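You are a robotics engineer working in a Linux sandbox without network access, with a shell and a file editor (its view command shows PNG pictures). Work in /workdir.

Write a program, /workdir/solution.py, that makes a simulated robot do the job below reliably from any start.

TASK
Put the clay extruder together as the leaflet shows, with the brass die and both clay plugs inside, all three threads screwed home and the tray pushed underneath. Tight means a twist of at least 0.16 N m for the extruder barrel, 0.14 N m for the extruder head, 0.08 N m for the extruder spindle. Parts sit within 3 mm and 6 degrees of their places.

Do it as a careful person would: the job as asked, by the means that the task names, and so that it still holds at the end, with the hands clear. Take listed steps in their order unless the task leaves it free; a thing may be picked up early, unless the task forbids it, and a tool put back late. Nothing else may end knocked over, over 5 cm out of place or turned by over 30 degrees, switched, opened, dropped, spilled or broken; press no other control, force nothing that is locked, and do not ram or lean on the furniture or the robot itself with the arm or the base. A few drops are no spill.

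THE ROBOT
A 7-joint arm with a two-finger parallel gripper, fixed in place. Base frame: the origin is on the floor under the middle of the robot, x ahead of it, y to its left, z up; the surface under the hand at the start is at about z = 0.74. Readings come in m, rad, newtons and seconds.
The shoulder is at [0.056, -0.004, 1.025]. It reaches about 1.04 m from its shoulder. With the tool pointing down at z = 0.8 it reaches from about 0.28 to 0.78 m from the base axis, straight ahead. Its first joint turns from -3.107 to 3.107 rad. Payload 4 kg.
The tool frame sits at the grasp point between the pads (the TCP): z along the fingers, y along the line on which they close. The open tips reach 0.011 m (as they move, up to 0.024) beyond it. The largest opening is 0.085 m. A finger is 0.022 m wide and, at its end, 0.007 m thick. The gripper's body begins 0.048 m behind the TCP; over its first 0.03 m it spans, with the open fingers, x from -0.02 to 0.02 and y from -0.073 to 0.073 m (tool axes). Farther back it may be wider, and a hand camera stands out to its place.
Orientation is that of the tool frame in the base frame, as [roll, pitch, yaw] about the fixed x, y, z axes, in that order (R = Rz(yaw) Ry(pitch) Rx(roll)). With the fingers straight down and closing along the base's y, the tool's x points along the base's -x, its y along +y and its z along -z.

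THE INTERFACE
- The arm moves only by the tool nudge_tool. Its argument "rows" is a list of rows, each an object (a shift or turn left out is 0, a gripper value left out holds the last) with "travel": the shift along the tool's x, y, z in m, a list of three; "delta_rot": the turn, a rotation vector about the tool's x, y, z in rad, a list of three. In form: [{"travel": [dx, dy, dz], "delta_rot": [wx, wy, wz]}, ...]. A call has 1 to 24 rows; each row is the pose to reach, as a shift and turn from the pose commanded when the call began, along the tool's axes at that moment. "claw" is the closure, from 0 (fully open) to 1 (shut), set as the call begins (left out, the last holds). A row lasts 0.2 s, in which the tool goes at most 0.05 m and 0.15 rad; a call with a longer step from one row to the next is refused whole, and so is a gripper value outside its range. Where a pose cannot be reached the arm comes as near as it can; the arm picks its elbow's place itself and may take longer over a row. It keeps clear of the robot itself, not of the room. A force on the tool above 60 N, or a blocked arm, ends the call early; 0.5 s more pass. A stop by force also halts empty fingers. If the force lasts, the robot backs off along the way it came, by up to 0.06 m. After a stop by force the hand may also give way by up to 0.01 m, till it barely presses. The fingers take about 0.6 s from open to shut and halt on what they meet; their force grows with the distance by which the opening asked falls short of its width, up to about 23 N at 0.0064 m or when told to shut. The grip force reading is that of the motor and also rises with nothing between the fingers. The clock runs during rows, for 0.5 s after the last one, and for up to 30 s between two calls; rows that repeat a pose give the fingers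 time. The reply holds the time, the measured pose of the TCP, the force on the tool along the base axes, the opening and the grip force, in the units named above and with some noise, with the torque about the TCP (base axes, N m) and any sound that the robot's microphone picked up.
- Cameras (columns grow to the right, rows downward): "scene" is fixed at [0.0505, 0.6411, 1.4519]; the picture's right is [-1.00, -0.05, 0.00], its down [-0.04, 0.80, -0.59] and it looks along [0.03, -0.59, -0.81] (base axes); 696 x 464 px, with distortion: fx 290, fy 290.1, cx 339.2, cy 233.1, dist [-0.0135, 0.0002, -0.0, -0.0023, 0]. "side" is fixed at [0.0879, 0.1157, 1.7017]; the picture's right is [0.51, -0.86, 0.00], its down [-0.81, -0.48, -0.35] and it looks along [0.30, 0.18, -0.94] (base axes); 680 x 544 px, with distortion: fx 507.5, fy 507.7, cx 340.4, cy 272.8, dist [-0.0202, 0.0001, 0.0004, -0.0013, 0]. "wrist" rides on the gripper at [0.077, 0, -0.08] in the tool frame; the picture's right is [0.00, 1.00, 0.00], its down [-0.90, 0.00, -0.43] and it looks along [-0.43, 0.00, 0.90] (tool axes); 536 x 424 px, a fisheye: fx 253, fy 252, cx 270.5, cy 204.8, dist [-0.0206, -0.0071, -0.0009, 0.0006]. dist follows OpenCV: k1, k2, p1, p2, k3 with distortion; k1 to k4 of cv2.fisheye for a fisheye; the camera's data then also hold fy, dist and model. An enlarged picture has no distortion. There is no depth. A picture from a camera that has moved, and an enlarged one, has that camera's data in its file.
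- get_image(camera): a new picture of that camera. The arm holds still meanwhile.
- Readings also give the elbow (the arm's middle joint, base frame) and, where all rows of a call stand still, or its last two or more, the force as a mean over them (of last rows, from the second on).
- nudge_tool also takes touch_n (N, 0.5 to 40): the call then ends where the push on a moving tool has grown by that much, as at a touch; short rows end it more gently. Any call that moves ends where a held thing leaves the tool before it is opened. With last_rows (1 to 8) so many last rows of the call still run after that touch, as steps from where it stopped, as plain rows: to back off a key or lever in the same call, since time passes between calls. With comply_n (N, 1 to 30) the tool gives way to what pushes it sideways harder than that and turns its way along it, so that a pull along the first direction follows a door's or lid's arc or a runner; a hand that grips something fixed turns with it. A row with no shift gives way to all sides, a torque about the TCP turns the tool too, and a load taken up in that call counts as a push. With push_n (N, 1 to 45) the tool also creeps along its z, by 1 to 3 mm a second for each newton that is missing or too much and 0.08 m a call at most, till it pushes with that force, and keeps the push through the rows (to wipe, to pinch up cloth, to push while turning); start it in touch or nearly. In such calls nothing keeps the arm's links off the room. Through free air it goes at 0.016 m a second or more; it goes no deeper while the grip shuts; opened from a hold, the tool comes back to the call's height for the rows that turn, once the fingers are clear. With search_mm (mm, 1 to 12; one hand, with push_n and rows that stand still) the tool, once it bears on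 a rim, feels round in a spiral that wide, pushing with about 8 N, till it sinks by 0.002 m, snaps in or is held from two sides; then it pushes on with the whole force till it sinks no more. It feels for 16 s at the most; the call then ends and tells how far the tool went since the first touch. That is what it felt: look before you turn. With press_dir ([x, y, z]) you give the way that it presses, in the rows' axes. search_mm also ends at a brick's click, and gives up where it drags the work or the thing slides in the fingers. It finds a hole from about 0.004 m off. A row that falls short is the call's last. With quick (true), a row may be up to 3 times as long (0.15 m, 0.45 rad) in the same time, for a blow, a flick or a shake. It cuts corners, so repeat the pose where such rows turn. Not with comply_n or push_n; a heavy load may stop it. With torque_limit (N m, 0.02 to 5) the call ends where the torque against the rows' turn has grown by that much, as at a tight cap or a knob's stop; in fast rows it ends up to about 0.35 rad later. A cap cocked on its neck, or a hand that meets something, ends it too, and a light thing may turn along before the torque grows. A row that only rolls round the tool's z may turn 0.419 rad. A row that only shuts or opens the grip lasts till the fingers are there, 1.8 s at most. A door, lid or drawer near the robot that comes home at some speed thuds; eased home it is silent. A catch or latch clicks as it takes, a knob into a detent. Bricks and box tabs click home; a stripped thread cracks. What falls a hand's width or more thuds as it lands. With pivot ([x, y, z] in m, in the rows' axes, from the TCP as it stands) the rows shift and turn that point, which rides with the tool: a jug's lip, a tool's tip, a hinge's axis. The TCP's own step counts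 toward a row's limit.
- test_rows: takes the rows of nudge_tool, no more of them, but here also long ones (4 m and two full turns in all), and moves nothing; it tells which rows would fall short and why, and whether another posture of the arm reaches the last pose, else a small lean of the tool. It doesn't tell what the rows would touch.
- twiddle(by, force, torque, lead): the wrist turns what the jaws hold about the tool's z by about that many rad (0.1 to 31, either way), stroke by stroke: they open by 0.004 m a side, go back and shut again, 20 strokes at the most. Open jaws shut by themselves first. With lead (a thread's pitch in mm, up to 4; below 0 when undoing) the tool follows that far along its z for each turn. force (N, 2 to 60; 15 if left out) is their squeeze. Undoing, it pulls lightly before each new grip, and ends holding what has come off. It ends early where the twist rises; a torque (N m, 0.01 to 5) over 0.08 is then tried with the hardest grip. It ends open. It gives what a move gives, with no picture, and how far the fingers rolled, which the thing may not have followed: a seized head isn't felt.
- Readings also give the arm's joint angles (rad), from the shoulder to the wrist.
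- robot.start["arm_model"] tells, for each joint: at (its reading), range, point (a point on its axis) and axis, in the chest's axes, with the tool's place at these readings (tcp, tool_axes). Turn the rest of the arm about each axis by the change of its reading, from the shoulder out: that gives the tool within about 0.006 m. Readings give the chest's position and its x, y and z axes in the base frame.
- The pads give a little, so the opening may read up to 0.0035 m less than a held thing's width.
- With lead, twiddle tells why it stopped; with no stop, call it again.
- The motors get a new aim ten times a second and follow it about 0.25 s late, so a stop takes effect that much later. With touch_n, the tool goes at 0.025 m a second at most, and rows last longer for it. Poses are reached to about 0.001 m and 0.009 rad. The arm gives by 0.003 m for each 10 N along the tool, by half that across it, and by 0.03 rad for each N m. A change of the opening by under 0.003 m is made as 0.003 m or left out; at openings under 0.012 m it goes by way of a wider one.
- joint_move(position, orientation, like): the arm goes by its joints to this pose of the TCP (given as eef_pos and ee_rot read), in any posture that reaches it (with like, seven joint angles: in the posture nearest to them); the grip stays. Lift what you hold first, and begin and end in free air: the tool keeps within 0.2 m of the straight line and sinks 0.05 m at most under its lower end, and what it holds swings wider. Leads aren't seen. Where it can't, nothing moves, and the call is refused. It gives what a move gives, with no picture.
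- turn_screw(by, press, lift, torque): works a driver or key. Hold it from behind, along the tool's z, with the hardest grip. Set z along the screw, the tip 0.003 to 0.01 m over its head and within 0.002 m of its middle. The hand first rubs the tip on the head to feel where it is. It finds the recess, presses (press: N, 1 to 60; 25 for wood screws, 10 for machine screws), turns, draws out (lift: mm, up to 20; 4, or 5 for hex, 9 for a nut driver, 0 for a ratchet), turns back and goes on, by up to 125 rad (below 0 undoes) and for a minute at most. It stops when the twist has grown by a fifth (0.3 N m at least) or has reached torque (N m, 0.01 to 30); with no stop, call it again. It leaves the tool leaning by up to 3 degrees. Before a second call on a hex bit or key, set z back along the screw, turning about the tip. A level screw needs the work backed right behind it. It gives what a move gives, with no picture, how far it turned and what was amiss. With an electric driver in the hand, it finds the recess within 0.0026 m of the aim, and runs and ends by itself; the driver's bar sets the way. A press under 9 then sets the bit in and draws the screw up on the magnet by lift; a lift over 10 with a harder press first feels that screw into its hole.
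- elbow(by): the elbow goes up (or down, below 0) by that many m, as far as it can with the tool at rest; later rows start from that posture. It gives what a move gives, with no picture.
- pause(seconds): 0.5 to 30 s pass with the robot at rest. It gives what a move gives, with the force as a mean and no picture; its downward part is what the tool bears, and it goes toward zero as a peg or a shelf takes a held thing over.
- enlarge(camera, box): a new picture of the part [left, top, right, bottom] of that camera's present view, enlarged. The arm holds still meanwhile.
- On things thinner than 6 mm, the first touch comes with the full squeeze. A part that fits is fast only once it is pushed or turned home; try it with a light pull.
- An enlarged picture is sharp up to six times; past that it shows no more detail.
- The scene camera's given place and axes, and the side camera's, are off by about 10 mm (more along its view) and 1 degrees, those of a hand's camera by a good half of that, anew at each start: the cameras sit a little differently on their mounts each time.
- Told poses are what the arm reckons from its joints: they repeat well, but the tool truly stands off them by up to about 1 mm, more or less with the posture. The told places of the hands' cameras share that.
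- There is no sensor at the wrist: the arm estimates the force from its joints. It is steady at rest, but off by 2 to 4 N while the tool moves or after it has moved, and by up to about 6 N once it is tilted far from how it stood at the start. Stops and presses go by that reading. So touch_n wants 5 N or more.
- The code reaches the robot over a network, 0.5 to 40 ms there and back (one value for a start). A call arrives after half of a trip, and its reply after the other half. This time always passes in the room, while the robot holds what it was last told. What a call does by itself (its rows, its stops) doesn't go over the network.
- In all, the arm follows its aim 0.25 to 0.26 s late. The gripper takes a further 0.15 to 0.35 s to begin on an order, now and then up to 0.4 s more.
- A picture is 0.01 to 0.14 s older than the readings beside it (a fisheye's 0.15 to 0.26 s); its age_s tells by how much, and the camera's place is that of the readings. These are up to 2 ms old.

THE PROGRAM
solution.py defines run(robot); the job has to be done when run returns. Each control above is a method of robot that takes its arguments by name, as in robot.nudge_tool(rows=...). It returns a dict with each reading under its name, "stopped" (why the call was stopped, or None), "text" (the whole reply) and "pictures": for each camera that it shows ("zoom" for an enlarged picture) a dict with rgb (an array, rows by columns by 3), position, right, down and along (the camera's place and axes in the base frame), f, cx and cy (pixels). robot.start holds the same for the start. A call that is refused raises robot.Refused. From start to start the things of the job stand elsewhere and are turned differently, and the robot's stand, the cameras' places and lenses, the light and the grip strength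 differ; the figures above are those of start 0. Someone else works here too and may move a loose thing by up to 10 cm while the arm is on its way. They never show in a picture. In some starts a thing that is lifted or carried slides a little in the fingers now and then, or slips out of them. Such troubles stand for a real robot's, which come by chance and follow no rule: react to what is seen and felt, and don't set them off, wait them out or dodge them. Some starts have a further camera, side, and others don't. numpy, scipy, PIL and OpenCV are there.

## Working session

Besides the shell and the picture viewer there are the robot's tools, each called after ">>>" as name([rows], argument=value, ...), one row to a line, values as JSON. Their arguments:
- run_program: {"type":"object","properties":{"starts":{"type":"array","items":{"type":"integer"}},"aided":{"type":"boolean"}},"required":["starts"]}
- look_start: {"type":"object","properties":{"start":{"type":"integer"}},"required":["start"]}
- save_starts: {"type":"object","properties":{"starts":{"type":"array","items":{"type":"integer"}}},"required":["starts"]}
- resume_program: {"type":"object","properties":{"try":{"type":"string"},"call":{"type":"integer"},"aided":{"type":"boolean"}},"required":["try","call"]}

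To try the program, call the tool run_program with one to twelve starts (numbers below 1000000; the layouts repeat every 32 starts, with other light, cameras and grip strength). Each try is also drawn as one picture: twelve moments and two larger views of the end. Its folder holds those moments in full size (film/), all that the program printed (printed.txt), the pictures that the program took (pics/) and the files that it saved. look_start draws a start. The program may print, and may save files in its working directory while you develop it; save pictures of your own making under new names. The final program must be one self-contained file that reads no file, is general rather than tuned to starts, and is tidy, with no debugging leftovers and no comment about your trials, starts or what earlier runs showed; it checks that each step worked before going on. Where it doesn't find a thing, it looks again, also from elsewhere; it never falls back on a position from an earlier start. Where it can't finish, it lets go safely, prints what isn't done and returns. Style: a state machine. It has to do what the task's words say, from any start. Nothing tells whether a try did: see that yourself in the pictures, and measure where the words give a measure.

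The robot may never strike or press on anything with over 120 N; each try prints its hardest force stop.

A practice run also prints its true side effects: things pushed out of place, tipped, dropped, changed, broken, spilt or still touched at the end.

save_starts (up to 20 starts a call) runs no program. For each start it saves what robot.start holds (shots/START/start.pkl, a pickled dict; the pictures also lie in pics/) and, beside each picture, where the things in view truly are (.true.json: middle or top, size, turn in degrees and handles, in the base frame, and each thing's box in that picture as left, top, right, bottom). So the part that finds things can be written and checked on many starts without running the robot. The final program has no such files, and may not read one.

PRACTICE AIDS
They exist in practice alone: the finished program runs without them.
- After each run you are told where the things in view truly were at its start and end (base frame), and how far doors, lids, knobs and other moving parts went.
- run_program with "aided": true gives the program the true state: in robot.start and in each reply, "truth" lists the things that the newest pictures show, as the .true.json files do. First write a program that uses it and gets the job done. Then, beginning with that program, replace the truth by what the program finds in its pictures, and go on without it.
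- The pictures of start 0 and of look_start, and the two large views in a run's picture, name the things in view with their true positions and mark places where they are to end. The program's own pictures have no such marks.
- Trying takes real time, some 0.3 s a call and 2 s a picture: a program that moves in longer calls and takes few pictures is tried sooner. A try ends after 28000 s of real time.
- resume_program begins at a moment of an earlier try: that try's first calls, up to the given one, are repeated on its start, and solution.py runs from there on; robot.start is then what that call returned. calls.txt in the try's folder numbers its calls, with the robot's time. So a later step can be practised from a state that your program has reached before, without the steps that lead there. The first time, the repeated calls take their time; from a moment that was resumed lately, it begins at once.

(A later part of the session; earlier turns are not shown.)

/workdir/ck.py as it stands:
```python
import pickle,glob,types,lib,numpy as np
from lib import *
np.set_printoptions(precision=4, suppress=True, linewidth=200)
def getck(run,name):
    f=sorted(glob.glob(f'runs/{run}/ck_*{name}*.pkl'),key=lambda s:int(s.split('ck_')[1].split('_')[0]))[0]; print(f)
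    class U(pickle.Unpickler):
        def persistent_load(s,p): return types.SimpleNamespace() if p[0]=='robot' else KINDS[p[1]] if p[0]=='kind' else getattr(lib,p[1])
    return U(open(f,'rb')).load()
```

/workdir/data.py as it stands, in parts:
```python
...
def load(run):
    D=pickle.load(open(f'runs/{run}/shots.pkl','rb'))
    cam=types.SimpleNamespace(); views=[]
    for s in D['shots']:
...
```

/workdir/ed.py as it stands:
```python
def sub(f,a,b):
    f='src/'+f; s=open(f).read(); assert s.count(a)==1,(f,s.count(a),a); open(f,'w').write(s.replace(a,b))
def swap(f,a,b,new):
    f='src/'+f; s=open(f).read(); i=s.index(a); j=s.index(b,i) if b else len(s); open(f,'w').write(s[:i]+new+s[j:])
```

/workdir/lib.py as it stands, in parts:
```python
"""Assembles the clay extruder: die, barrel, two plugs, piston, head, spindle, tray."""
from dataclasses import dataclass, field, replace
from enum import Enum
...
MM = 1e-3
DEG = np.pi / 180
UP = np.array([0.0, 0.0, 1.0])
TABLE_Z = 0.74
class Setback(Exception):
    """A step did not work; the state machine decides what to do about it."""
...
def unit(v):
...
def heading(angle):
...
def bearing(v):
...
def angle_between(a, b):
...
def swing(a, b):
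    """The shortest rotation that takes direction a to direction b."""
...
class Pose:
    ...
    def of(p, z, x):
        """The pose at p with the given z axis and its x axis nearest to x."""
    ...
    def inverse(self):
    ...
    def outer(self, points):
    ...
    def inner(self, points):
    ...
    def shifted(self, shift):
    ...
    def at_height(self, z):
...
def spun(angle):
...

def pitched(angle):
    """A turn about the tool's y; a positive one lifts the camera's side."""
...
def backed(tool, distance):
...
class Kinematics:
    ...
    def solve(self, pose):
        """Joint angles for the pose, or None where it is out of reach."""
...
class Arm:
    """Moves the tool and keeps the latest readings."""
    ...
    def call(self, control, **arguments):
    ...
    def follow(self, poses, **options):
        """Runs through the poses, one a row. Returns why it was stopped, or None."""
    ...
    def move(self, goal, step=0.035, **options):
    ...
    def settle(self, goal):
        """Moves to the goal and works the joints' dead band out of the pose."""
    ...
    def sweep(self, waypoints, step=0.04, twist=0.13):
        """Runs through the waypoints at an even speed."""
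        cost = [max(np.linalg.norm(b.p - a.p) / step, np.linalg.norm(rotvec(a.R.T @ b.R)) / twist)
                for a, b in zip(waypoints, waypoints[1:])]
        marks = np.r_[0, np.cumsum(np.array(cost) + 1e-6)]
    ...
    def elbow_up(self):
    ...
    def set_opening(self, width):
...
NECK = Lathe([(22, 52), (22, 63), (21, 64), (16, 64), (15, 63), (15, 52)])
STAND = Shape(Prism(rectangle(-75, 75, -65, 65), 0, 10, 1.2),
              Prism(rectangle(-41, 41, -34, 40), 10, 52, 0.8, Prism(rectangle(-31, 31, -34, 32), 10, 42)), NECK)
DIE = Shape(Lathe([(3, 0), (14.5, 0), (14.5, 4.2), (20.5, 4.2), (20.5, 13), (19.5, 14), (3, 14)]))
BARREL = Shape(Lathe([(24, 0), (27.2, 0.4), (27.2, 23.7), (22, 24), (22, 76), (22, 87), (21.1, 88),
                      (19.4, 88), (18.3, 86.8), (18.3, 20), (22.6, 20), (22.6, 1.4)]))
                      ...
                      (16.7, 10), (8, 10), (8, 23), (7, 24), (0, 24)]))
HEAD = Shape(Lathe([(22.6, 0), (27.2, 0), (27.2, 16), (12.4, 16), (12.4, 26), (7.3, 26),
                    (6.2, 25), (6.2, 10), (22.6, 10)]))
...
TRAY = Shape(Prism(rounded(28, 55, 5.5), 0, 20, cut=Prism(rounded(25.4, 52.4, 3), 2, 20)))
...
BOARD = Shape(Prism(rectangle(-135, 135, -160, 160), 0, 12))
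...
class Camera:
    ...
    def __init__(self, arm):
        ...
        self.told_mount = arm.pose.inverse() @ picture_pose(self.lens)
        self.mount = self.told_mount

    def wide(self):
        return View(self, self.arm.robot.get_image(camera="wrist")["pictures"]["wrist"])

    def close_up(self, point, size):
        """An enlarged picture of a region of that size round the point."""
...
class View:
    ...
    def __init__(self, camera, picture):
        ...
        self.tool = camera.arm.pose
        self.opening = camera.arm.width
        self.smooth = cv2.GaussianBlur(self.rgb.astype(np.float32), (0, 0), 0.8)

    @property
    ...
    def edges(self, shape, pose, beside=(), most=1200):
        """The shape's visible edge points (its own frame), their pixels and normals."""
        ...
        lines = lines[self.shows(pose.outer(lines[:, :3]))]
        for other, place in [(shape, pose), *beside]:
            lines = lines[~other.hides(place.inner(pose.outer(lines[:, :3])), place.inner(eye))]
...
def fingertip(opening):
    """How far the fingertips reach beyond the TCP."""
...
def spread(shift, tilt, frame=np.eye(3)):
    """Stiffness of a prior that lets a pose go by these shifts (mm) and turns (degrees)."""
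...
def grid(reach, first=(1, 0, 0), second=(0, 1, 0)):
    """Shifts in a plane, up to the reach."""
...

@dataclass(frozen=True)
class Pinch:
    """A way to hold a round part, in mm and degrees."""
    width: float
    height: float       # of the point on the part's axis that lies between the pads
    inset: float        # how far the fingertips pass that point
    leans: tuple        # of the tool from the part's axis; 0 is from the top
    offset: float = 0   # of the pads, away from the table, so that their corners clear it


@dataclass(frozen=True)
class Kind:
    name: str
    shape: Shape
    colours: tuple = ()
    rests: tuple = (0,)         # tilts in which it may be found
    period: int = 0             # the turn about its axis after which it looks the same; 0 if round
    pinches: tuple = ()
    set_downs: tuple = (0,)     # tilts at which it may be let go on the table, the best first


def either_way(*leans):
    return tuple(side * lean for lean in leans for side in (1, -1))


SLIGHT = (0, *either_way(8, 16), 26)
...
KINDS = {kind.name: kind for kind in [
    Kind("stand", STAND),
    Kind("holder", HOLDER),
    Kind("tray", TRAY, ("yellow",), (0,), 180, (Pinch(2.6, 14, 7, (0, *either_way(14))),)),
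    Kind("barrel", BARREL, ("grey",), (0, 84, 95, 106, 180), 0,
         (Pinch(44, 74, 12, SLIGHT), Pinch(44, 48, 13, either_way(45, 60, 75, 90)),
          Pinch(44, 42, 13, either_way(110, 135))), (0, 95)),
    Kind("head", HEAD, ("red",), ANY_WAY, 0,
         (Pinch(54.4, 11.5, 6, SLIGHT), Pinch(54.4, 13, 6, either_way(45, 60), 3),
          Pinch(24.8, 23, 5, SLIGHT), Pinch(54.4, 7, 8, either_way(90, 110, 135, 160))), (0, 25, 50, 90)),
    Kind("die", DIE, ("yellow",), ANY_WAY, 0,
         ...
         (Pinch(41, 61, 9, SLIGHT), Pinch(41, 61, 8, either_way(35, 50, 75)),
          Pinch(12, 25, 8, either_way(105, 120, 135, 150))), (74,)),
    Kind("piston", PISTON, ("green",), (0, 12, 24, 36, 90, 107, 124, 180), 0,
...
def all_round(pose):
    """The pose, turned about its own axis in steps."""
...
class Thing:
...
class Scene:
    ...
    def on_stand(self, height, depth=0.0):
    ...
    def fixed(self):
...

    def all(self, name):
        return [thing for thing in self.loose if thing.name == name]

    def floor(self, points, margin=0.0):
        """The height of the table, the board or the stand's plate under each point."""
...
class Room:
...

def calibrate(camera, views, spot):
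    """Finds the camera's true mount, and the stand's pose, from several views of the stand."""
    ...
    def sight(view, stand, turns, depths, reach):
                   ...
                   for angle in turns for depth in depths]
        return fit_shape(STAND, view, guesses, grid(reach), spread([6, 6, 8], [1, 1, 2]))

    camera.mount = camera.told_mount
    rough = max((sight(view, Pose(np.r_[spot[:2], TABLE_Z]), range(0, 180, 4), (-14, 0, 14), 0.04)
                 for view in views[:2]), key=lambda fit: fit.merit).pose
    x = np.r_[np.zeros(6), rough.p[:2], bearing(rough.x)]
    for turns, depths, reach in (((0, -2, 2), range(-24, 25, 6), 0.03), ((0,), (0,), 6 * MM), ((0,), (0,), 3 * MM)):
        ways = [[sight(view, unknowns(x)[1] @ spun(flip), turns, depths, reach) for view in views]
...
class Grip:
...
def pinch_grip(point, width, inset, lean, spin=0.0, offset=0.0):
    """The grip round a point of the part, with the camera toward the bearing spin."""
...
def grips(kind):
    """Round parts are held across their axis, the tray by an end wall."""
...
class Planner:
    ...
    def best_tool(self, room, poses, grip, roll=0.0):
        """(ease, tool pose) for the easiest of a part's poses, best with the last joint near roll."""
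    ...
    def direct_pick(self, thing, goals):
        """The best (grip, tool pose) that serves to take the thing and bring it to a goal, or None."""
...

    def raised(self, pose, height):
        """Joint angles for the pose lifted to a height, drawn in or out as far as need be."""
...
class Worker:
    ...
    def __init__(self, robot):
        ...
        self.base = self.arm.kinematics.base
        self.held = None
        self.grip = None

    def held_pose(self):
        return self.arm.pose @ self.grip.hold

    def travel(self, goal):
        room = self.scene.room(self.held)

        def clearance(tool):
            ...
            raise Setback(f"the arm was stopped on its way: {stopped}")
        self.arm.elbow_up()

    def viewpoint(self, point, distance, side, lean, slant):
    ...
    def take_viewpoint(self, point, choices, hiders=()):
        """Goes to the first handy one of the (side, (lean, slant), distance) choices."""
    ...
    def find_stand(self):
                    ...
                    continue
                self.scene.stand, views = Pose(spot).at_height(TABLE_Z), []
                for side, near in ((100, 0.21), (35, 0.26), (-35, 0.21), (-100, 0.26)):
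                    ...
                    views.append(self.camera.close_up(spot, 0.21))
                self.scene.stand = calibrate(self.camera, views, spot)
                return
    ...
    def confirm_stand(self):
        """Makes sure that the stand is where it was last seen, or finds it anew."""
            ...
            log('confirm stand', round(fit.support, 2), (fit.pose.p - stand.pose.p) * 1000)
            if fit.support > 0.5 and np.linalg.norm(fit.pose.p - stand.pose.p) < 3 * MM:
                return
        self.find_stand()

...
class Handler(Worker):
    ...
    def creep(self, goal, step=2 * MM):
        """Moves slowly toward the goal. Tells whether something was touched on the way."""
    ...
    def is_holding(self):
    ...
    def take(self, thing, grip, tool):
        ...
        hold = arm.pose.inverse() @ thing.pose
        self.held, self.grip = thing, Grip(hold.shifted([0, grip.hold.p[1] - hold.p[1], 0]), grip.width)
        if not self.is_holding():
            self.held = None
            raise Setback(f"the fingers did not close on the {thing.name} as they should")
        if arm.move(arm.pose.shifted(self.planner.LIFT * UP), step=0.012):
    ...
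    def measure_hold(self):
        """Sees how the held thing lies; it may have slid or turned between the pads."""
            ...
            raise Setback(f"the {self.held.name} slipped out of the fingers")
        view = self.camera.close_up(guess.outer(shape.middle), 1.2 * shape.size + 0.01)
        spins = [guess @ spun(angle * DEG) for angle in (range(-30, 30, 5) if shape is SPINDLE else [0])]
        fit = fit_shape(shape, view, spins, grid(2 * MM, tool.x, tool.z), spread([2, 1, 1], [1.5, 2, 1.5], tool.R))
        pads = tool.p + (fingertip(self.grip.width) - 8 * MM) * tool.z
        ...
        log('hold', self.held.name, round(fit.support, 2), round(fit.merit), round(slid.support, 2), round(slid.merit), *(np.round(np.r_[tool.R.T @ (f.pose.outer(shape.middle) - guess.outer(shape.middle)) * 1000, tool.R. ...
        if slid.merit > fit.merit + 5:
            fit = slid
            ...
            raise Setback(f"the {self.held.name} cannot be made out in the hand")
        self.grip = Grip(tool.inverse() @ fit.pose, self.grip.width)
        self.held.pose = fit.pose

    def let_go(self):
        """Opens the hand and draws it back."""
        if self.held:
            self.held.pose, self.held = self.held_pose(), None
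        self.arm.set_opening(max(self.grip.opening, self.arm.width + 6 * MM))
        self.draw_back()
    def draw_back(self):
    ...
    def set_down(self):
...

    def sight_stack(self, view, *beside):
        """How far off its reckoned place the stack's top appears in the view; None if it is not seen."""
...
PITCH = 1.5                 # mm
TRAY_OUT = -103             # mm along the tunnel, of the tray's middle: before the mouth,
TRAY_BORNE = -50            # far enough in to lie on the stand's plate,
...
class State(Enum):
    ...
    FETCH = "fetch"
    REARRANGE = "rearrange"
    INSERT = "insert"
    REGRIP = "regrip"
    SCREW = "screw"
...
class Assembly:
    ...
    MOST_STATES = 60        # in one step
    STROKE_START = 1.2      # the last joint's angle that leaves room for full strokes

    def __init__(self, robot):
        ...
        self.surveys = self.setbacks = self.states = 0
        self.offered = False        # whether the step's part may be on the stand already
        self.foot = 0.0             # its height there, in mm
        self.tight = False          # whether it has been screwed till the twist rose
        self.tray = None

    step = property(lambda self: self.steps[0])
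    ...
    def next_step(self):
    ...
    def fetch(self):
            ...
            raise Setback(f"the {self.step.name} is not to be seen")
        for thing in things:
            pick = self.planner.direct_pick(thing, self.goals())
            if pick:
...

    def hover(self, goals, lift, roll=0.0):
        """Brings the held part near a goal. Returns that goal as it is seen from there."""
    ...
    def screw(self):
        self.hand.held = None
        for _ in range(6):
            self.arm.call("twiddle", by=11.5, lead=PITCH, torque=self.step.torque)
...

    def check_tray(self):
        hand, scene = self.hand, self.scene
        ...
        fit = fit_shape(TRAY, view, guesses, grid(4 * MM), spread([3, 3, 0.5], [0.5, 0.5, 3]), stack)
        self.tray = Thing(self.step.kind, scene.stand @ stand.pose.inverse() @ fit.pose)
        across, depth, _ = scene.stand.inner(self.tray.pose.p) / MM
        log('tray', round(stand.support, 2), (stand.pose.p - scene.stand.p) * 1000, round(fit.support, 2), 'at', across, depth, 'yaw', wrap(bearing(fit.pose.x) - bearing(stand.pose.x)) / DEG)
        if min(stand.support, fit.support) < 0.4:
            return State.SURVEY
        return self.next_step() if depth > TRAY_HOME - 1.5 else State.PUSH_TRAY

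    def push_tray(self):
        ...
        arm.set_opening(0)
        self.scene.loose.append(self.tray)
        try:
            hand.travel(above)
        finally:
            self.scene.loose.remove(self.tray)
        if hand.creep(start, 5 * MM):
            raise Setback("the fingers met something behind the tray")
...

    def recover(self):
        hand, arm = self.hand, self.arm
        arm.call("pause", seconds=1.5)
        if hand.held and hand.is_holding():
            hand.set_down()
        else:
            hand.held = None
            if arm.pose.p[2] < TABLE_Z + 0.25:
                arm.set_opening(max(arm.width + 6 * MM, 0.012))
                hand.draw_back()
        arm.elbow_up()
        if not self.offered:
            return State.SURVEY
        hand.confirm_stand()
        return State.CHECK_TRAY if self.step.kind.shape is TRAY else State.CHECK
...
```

```bash
cd /workdir && python3 - <<'E'
from ed import *
sub('25_shapes.py','0, 10, 1.2)','0, 10, 1)')
sub('25_shapes.py','10, 52, 0.8,','10, 52, 0.6,')
sub('25_shapes.py','(22.6, 0), (27.2, 0), (27.2, 16)','(22.6, 0), (27.4, 0), (27.4, 16)')
sub('45_look.py','range(0, 180, 4), (-14, 0, 14), 0.04)','range(0, 180, 4), (-24, -8, 8, 24), 0.04)')
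sub('45_look.py','range(-24, 25, 6), 0.03)','range(-36, 37, 6), 0.03)')
sub('45_look.py','def calibrate(camera, views, spot):','def calibrate(camera, views, spot, stack=()):')
sub('45_look.py','''        return fit_shape(STAND, view, guesses, grid(reach), spread([6, 6, 8], [1, 1, 2]))
''','''        return fit_shape(STAND, view, guesses, grid(reach), spread([6, 6, 8], [1, 1, 2]),
                         [(kind.shape, stand.shifted(height * MM * UP)) for kind, height in stack])
''')
sub('55_survey.py','calibrate(self.camera, views, spot)','calibrate(self.camera, views, spot, self.scene.stack)')
sub('20_arm.py','''        """Runs through the waypoints at an even speed."""
''','''        """Runs through the waypoints at an even speed."""
        waypoints = [self.aim, *waypoints]
''')
# the held thing hides what is behind it
sub('30_cam.py','''        self.mount = self.told_mount

''','''        self.mount = self.told_mount
        self.load = []      # (shape, pose in the tool's frame) of what the hand holds

''')
sub('30_cam.py','''        self.opening = camera.arm.width
''','''        self.opening = camera.arm.width
        self.load = [(shape, self.tool @ hold) for shape, hold in camera.load]
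''')
sub('30_cam.py','for other, place in [(shape, pose), *beside]:','for other, place in [(shape, pose), *beside, *self.load]:')
sub('40_scene.py','''Pinch(44, 48, 13, either_way(45, 60, 75, 90)),
          Pinch(44, 42, 13, either_way(110, 135))), (0, 95)),''','''Pinch(44, 48, 13, either_way(45, 60, 75, 90)),
          Pinch(44, 48, 6, either_way(45, 60, 75, 90)), Pinch(44, 42, 13, either_way(110, 135)),
          Pinch(44, 42, 6, either_way(110, 135))), (0, 95)),''')
sub('40_scene.py','''(Pinch(54.4, 11.5, 6, SLIGHT), Pinch(54.4, 13, 6, either_way(45, 60), 3),
          Pinch(24.8, 23, 5, SLIGHT), Pinch(54.4, 7, 8,''','''(Pinch(55, 11, 6, SLIGHT), Pinch(55, 13, 6, either_way(45, 60), 3),
          Pinch(24.8, 23, 5, SLIGHT), Pinch(55, 7, 8,''')
sub('40_scene.py','either_way(105, 120, 135, 150))), (74,)),','either_way(105, 120, 135, 150))), (74, 55, 35)),')
sub('55_survey.py','''        self.held = None
        self.grip = None

''','''        self.held = None
        self.grip = None

    def hold(self, thing, grip=None):
        """Notes what the hand holds, and how; None for nothing."""
        self.held, self.grip = thing, grip or self.grip
        self.camera.load = [(thing.shape, self.grip.hold)] if thing else []

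''')
sub('55_survey.py','''            if fit.support > 0.5 and np.linalg.norm(fit.pose.p - stand.pose.p) < 3 * MM:
                return
''','''            if fit.support > 0.5 and np.linalg.norm(fit.pose.p - stand.pose.p) < 6 * MM:
                self.scene.stand = levelled(fit.pose)
                return
''')
sub('10_head.py','''def pitched(angle):''','''def levelled(pose):
    """The pose, set level on the table."""
    return Pose(pose.p).at_height(TABLE_Z) @ spun(bearing(pose.x))


def pitched(angle):''')
sub('55_survey.py','self.scene.stand, views = Pose(spot).at_height(TABLE_Z), []','self.scene.stand, views = levelled(Pose(spot)), []')
sub('60_work.py','''        self.held, self.grip = thing, Grip(hold.shifted([0, grip.hold.p[1] - hold.p[1], 0]), grip.width)
        if not self.is_holding():
            self.held = None
''','''        self.hold(thing, Grip(hold.shifted([0, grip.hold.p[1] - hold.p[1], 0]), grip.width))
        if not self.is_holding():
            self.hold(None)
''')
sub('60_work.py','''1.2 * shape.size + 0.01)
''','''1.2 * shape.size + 0.01)
        view.load = []
''')
sub('60_work.py','fit.merit + 5:','fit.merit + 8:')
sub('60_work.py','''        self.grip = Grip(tool.inverse() @ fit.pose, self.grip.width)
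''','''        self.hold(self.held, Grip(tool.inverse() @ fit.pose, self.grip.width))
''')
sub('60_work.py','''            self.held.pose, self.held = self.held_pose(), None
''','''            self.held.pose = self.held_pose()
            self.hold(None)
''')
swap('60_work.py','    def sight_stack(',None,'''    def sight(self, view, top, *beside):
        """The stand's pose as it appears from here, going by one part of the stack; None if that is not seen."""
        hiders = [(thing.shape, thing.pose) for thing in [*self.scene.fixed(), *beside] if thing.kind is not top.kind]
        spins = range(0, top.kind.period, 5) or [0]
        fit = fit_shape(top.shape, view, [top.pose @ spun(angle * DEG) for angle in spins], grid(5 * MM),
                        spread([3, 3, 0.7], [0.3, 0.3, 2]), hiders)
        crown = top.shape.height * UP
        shift = fit.pose.outer(crown) - top.pose.outer(crown)
        log('sight', top.name, round(fit.support, 2), round(fit.merit), np.round(shift * 1000, 1))
        if fit.support < 0.33 or np.linalg.norm(shift) > 8 * MM:
            return None
        return (levelled(fit.pose) if top.shape is STAND else self.scene.stand).at_height(TABLE_Z).shifted(
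            shift * [0, 0, 1] if top.shape is STAND else shift)

    def slide_stand(self, shift):
        """Draws the stand over the table by its neck, or by the barrel once that is on."""
        arm, scene, planner = self.arm, self.scene, self.planner
        height, inset, leans = (95, 12, (45, 60, 75)) if len(scene.stack) > 1 else (62, 3, (0, 12, 24, 36))
        room, rated = scene.room(), []
        for lean, spin in product(either_way(*leans), range(0, 360, 15)):
            grip = pinch_grip(height * MM * UP, 44 * MM, inset * MM, lean * DEG, spin * DEG, lean / 12 * MM)
            tool = scene.stand @ grip.hold.inverse()
            reach = planner.ease(room, [(tool, grip.opening), (backed(tool, 0.05), grip.opening)])
            slack = arm.kinematics.slack(arm.kinematics.solve(tool.shifted(shift)))
            rated.append((reach * (slack > 0.1), tool, grip))
        ease, tool, grip = max(rated, key=lambda entry: entry[0])
        if not ease:
            raise Setback("the hand cannot get at the stand")
        self.hold(None, grip)
        arm.set_opening(grip.opening)
        self.travel(backed(tool, 0.05))
        if self.creep(tool, 5 * MM):
            raise Setback("the fingers met something on their way to the stand")
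        arm.set_opening(0)
        if abs(arm.width - grip.width) < 3 * MM:
            start = arm.pose
            arm.move(start.shifted(shift), step=4 * MM)
            scene.stand = scene.stand.shifted((arm.pose.p - start.p) * [1, 1, 0])
        self.let_go()
        self.confirm_stand()
''')
sub('40_scene.py','''    def all(self, name):''','''    def top(self):
        """The highest part of the stack that shows from all sides."""
        return [thing for thing in self.fixed() if thing.shape in (STAND, BARREL, HEAD)][-1]

    def all(self, name):''')
sub('50_plan.py','''    def raised(self''','''    def stand_shift(self):
        """A clear slide of the stand that lets the upright hand reach over it; None if it needs or has none."""
        scene, kinematics = self.scene, self.kinematics
        outward = bearing(scene.stand.p - kinematics.base)

        def reaches(shift):
            tool = Pose.of(scene.stand.p + shift + 0.27 * UP, -UP, heading(outward))
            return kinematics.slack(kinematics.solve(tool)) > 2 * self.LEAST_SLACK

        if reaches(0):
            return None
        others = scene.stand.inner(np.vstack([thing.points for thing in scene.loose]
                                             + [board.outer(BOARD.points) for board in scene.boards]))[:, :2]

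        def gap(shift):
            return (np.abs(others - (shift @ scene.stand.R)[:2]) - STAND.high[:2]).max(1).min()

        shifts = []
        for way in range(-60, 61, 10):
            shift = np.zeros(3)
            while not reaches(shift + 8 * MM * heading(outward)) and np.linalg.norm(shift) < 0.15:
                further = shift - 3 * MM * heading(outward + way * DEG)
                if gap(further) < min(5 * MM, gap(np.zeros(3)) - 0.5 * MM):
                    break
                shift = further
            shifts.append(shift)
        best = min(shifts, key=lambda shift: shift @ heading(outward) + 0.3 * np.linalg.norm(shift))
        return best if np.linalg.norm(best) > 5 * MM else None

    def raised(self''')

swap('70_job.py','@dataclass(frozen=True)\nclass Step','TRAY_OUT','''@dataclass(frozen=True)
class Step:
    """A part and the heights (mm over the table) of its foot as it goes in."""
    name: str
    entry: float            # where it meets the stack
    engaged: float          # below which it may be let go
    rest: float             # where it stops by itself
    seat: float             # where it belongs
    torque: float = 0       # N m that screw it home, with a margin
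    purchase: float = 0     # mm over its foot that the fingertips reach down to for that

    kind = property(lambda self: KINDS[self.name])
    drops_in = property(lambda self: self.entry - self.rest > 20)


STEPS = [Step("die", 64, 61.5, 59.8, 59.8),
         Step("barrel", 74, 65, 58.5, 54, 0.26, 62),
         Step("plug", 142, 138, 74, 74),
         Step("plug", 142, 138, 97, 97),
         Step("piston", 142, 138, 120, 120),
         Step("head", 142, 138.5, 136.5, 132, 0.23, 0),
         Step("spindle", 158, 156.3, 156, 144, 0.14, 48),
         Step("tray", 16, 10, 10, 10)]
PITCH = 1.5                 # mm
''')
sub('70_job.py','''    REARRANGE = "rearrange"
''','''    REARRANGE = "rearrange"
    DRAW_STAND = "draw_stand"
''')
sub('70_job.py','''    STROKE_START = 1.2 ''','''    STROKES = 6.9           # rad that a part is turned before the hand is centred anew
    STROKE_START = 1.2 ''')
sub('70_job.py','''        self.tray = None
''','''        self.seen = None            # the stand's pose as it appears from the hand's present place
        self.tray = None
''')
sub('70_job.py','''        self.offered = False
        return State.FETCH if''','''        self.offered = self.tight = False
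        return State.FETCH if''')
sub('70_job.py','''        for thing in things:
            pick = self.planner.direct_pick''','''        if self.steps[1:] and self.planner.stand_shift() is not None:
            return State.DRAW_STAND
        for thing in things:
            pick = self.planner.direct_pick''')
swap('70_job.py','    def hover(self','    def check_tray','''    def draw_stand(self):
        self.hand.slide_stand(self.planner.stand_shift())
        return State.FETCH

    def hover(self, lift, top):
        """Brings the held part near its goal and sights the top of the stack from there."""
        hand, arm, step = self.hand, self.arm, self.step
        for _ in range(3):
            grip = hand.grip
            ease, tool = self.planner.best_tool(self.scene.room(hand.held), self.goals(), grip,
                                                self.STROKE_START if step.torque else 0.0)
            if not ease:
                raise Setback(f"the {step.name} cannot be brought to its place as it is held")
            hand.travel(tool.shifted(lift))
            hand.measure_hold()
            if angle_between(hand.grip.hold.z, grip.hold.z) < 4 * DEG:
                break
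        point, size = top.pose.outer(0.8 * top.shape.height * UP), 0.19 if top.shape is STAND else 0.09
        self.seen = hand.sight(hand.camera.close_up(point, size), top)
        if self.seen is None:
            over = arm.aim
            hand.travel(over.shifted(0.06 * unit((hand.base - point) * [1, 1, 0])))
            self.seen = hand.sight(hand.camera.close_up(point, size), top)
            if self.seen is None:
                raise Setback("the stand is not where it was")
            hand.travel(over)
            hand.measure_hold()

    def insert(self):
        hand, arm, step = self.hand, self.arm, self.step
        self.hover(0.033 * UP, self.scene.top())
        room, part = self.scene.room(hand.held), hand.held_pose()
        upright = Pose(self.seen.p, swing(part.z, UP) @ part.R)

        def tool_at(foot):
            return upright.shifted(foot * MM * UP) @ hand.grip.hold.inverse()

        def foot():
            return self.seen.inner(hand.held_pose().p)[2] / MM

        lowest = step.entry - 10 if step.drops_in else step.rest - 3
        while lowest < step.engaged - 1 and min(room.gap(tool_at(lowest), width) for width in
                                                (hand.grip.width, hand.grip.opening)) < 1 * MM:
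            lowest += 1
        arm.settle(tool_at(step.entry + 4))
        hand.creep(tool_at(lowest))
        log('insert', step.name, 'foot', foot(), 'lowest', lowest, arm.force)
        if foot() > step.engaged:
            arm.follow([arm.aim] * 3, push_n=8, search_mm=4, press_dir=(arm.aim.R.T @ -UP).tolist())
            log('searched', 'foot', foot(), arm.stopped)
        self.foot = foot()
        if not hand.is_holding():
            raise Setback(f"the {step.name} slipped out of the fingers")
        if self.foot > step.engaged + 1.3:
            arm.move(tool_at(step.entry + 30), step=0.01)
            raise Setback(f"the {step.name} did not go in")
        self.scene.loose.remove(hand.held)
        if step.torque and angle_between(arm.pose.z, -UP) < 3 * DEG:
            return State.SCREW
        hand.let_go()
        return State.CHECK

    def screwing_pose(self, side):
        """The upright hand round the step's part, with its camera toward the side."""
        height = (self.foot + self.step.purchase) * MM + fingertip(self.hand.grip.width)
        return Pose.of(self.seen.p + height * UP, -UP, side)

    def regrip(self):
        hand, arm, step = self.hand, self.arm, self.step
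        part = Thing(step.kind, self.scene.on_stand(self.foot))
        hand.hold(None, grips(step.kind)[0])
        self.seen = self.scene.stand
        side = heading(bearing(self.seen.p - hand.base) + self.STROKE_START)
        arm.set_opening(hand.grip.opening)
        with self.scene.including(part):
            hand.travel(backed(self.screwing_pose(side), 0.045))
        self.seen = hand.sight(hand.camera.close_up(part.centre, 1.3 * part.shape.size), part)
        if self.seen is None:
            raise Setback(f"the {step.name} is not where it was")
        if hand.creep(self.screwing_pose(side), 5 * MM):
            raise Setback(f"the fingers met something on their way to the {step.name}")
        arm.settle(self.screwing_pose(side))
        if self.tight:
            arm.call("twiddle", by=-2.2, lead=-PITCH, torque=2 * step.torque)
        if self.tight or self.foot > step.rest + 1.5:
            arm.set_opening(0)
            hand.creep(arm.aim.shifted(-7 * MM * UP))
        return State.SCREW

    def screw(self):
        hand, arm, step = self.hand, self.arm, self.step
        hand.hold(None)
        side, self.foot = arm.pose.x, min(self.foot, step.rest)
        for _ in range(int((step.rest - step.seat) / PITCH * 2 * np.pi / self.STROKES) + 4):
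            arm.call("twiddle", by=self.STROKES, lead=PITCH, torque=step.torque)
            if arm.stopped:
                break
            self.foot = max(step.seat, self.foot - PITCH * self.STROKES / (2 * np.pi))
            arm.settle(self.screwing_pose(side))
            arm.elbow_up()
        self.tight = "twist" in (arm.stopped or "")
        hand.let_go()
        arm.elbow_up()
        if not self.tight:
            raise Setback(f"the {step.name} did not come tight")
        return State.CHECK

    def check(self):
        """Measures how high the step's part sits on the stack."""
        hand, step, scene = self.hand, self.step, self.scene
        part = Thing(step.kind, scene.on_stand(step.rest))
        self.arm.set_opening(Arm.OPENING)
        if step.drops_in:
            point, size = scene.on_stand(step.entry - 15).p, 0.07
            looks = product((0, 60, -60), ((0, 8), (12, 4), (24, 16)), (0.18,))
        else:
            point, size = part.centre - 0.015 * UP, 0.17 if step.seat < 100 else 0.13
            looks = product((0, 60, -60), ((0, 38), (45, 5)), (0.24, 0.3))
        with scene.including(part):
            hand.take_viewpoint(point, looks)
        view = hand.camera.close_up(point, size)
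        seen = hand.sight(view, scene.top(), part)
        if seen is None:
            raise Setback("the stand is not where it was")
        scene.stand = levelled(seen)
        spins = range(0, step.kind.period, 5) or [0]
        guesses = [seen.shifted(foot * MM * UP) @ spun(angle * DEG)
                   for foot in np.arange(step.seat, step.rest + 9, 2) for angle in spins]
        fit = fit_shape(part.shape, view, guesses, grid(1.6 * MM), spread([0.8, 0.8, 3], [1, 1, 4]),
                        [(thing.shape, thing.pose.at_height(thing.pose.p[2] + seen.p[2] - TABLE_Z))
                         for thing in scene.fixed()])
        self.foot = seen.inner(fit.pose.p)[2] / MM
        log('check', step.name, round(fit.support, 2), round(fit.merit), 'foot', round(self.foot, 2), 'seat', step.seat, 'tilt', round(angle_between(fit.pose.z, UP) / DEG, 1), np.round(seen.inner(fit.pose.p)[:2] * 1000, 1))
        if fit.support < (0.5 if step.drops_in else 0.33) or self.foot < step.seat - 3:
            self.offered = False
            return State.SURVEY
        if step.torque:
            return self.next_step() if self.tight and self.foot < step.seat + 1.8 else State.REGRIP
        if self.foot > step.seat + 2.8:
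            raise Setback(f"the {step.name} sits too high")
        return self.next_step()

    def slide_tray(self):
        hand, arm, step = self.hand, self.arm, self.step
        self.hover((TRAY_OUT - TRAY_BORNE) * MM * self.scene.stand.y + 0.028 * UP, self.scene.fixed()[0])

        def tool_at(depth, height):
            return self.seen @ Pose(np.array([0, depth, height]) * MM) @ hand.grip.hold.inverse()

        if (hand.creep(tool_at(TRAY_OUT, step.entry), 5 * MM)
                or hand.creep(tool_at(TRAY_BORNE, step.entry), 4 * MM)):
            arm.move(tool_at(TRAY_OUT, step.entry + 2), step=0.01)
            raise Setback("the tray met something on its way into the tunnel")
        hand.creep(tool_at(TRAY_BORNE, step.rest))
        self.scene.loose.remove(hand.held)
        hand.let_go()
        return State.CHECK_TRAY

''')
sub('70_job.py','''        self.scene.loose.append(self.tray)
        try:
            hand.travel(above)
        finally:
            self.scene.loose.remove(self.tray)
''','''        with self.scene.including(self.tray):
            hand.travel(above)
''')
sub('70_job.py','''        self.tray = Thing(self.step.kind, scene.stand @ stand.pose.inverse() @ fit.pose)
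        across, depth, _ = scene.stand.inner(self.tray.pose.p) / MM
''','''        across, depth, _ = stand.pose.inner(fit.pose.p) / MM
''')
sub('70_job.py','''        if min(stand.support, fit.support) < 0.4:
            return State.SURVEY
''','''        if min(stand.support, fit.support) < 0.4:
            return State.SURVEY
        scene.stand, self.tray = levelled(stand.pose), Thing(self.step.kind, fit.pose)
''')
swap('70_job.py','    def recover(self','        arm.elbow_up()\n        if not self.offered','''    def recover(self):
        hand, arm = self.hand, self.arm
        arm.call("pause", seconds=1.5)
        if hand.held and hand.is_holding():
            if self.offered and self.setbacks % 3:
                hand.confirm_stand()
                return State.SLIDE_TRAY if hand.held.shape is TRAY else State.INSERT
            hand.set_down()
        else:
            hand.hold(None)
            if arm.pose.p[2] < TABLE_Z + 0.25:
                arm.set_opening(max(arm.width + 6 * MM, 0.012))
                hand.draw_back()
''')
sub('70_job.py','''        hand.held = None
        azimuth''','''        hand.hold(None)
        azimuth''')
sub('40_scene.py','''    def floor(self''','''    @contextmanager
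    def including(self, thing):
        """Counts the thing as an obstacle for a while."""
        self.loose.append(thing)
        try:
            yield
        finally:
            self.loose.remove(thing)

    def floor(self''')
sub('10_head.py','from dataclasses','from contextlib import contextmanager\nfrom dataclasses')
E
sed -i 's/cam=types.SimpleNamespace();/cam=types.SimpleNamespace(load=[]);/' data.py
cat >> dev/full.py <<'E'
_fs=fit_shape
def _overlay(shape,view,fit,beside):
    im=view.rgb[:,:,::-1].copy(); _,px,nm=view.edges(shape,fit.pose,beside)
    for p in px: cv2.circle(im,tuple(np.round(p).astype(int).tolist()),1,(255,0,255),-1)
    n=view.camera.arm.robot.n; _overlay.k[n]=_overlay.k.get(n,0)+1
    cv2.imwrite('fit_%04d_%d.jpg'%(n,_overlay.k[n]),im,[cv2.IMWRITE_JPEG_QUALITY,85])
_overlay.k={}
def fit_shape(shape,view,guesses,shifts,prior,beside=(),tries=4):
    f=_fs(shape,view,guesses,shifts,prior,beside,tries)
    if not view.camera.arm.robot.tag.startswith('SURVEY') and _overlay.k.get(view.camera.arm.robot.n,0)<3: _overlay(shape,view,f,beside)
    return f
E
./build.sh full; python3 -m pyflakes lib.py 2>/dev/null | head; cat > t4.py <<'E'
from ck import *
A=getck('013_start227','FETCH_barrel'); sc=A.scene; PL=A.planner; b=sc.all('barrel')[0]
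g,t=PL.direct_pick(b,all_round(sc.on_stand(71))); print(g.lean/DEG,t.z, PL.stand_shift())
o=unit((sc.stand.p-PL.kinematics.base)*[1,1,0])
for r in (.66,.67,.68,.7,.72,.78):
    sc.stand=Pose(PL.kinematics.base+o*r+UP*.74,sc.stand.R); print(r,PL.stand_shift())
print(PL.kinematics.solve(Pose.of(PL.kinematics.base+o*.6+UP*.9,-UP,heading(bearing(o)+1.2))))
E
python3 t4.py
```

```text
runs/013_start227/ck_63_FETCH_barrel.pkl
90.0 [-0.0707 -0.0692 -0.9951] None
0.66 None
0.67 [-0.0087 -0.0083  0.    ]
0.68 [-0.0152 -0.0145  0.    ]
0.7 [-0.0303 -0.029   0.    ]
0.72 [-0.0524 -0.035   0.    ]
0.78 [-0.1023 -0.0683  0.    ]
[ 0.7633  0.8076 -0.      1.1078 -0.0001  1.2262  1.2   ]
```

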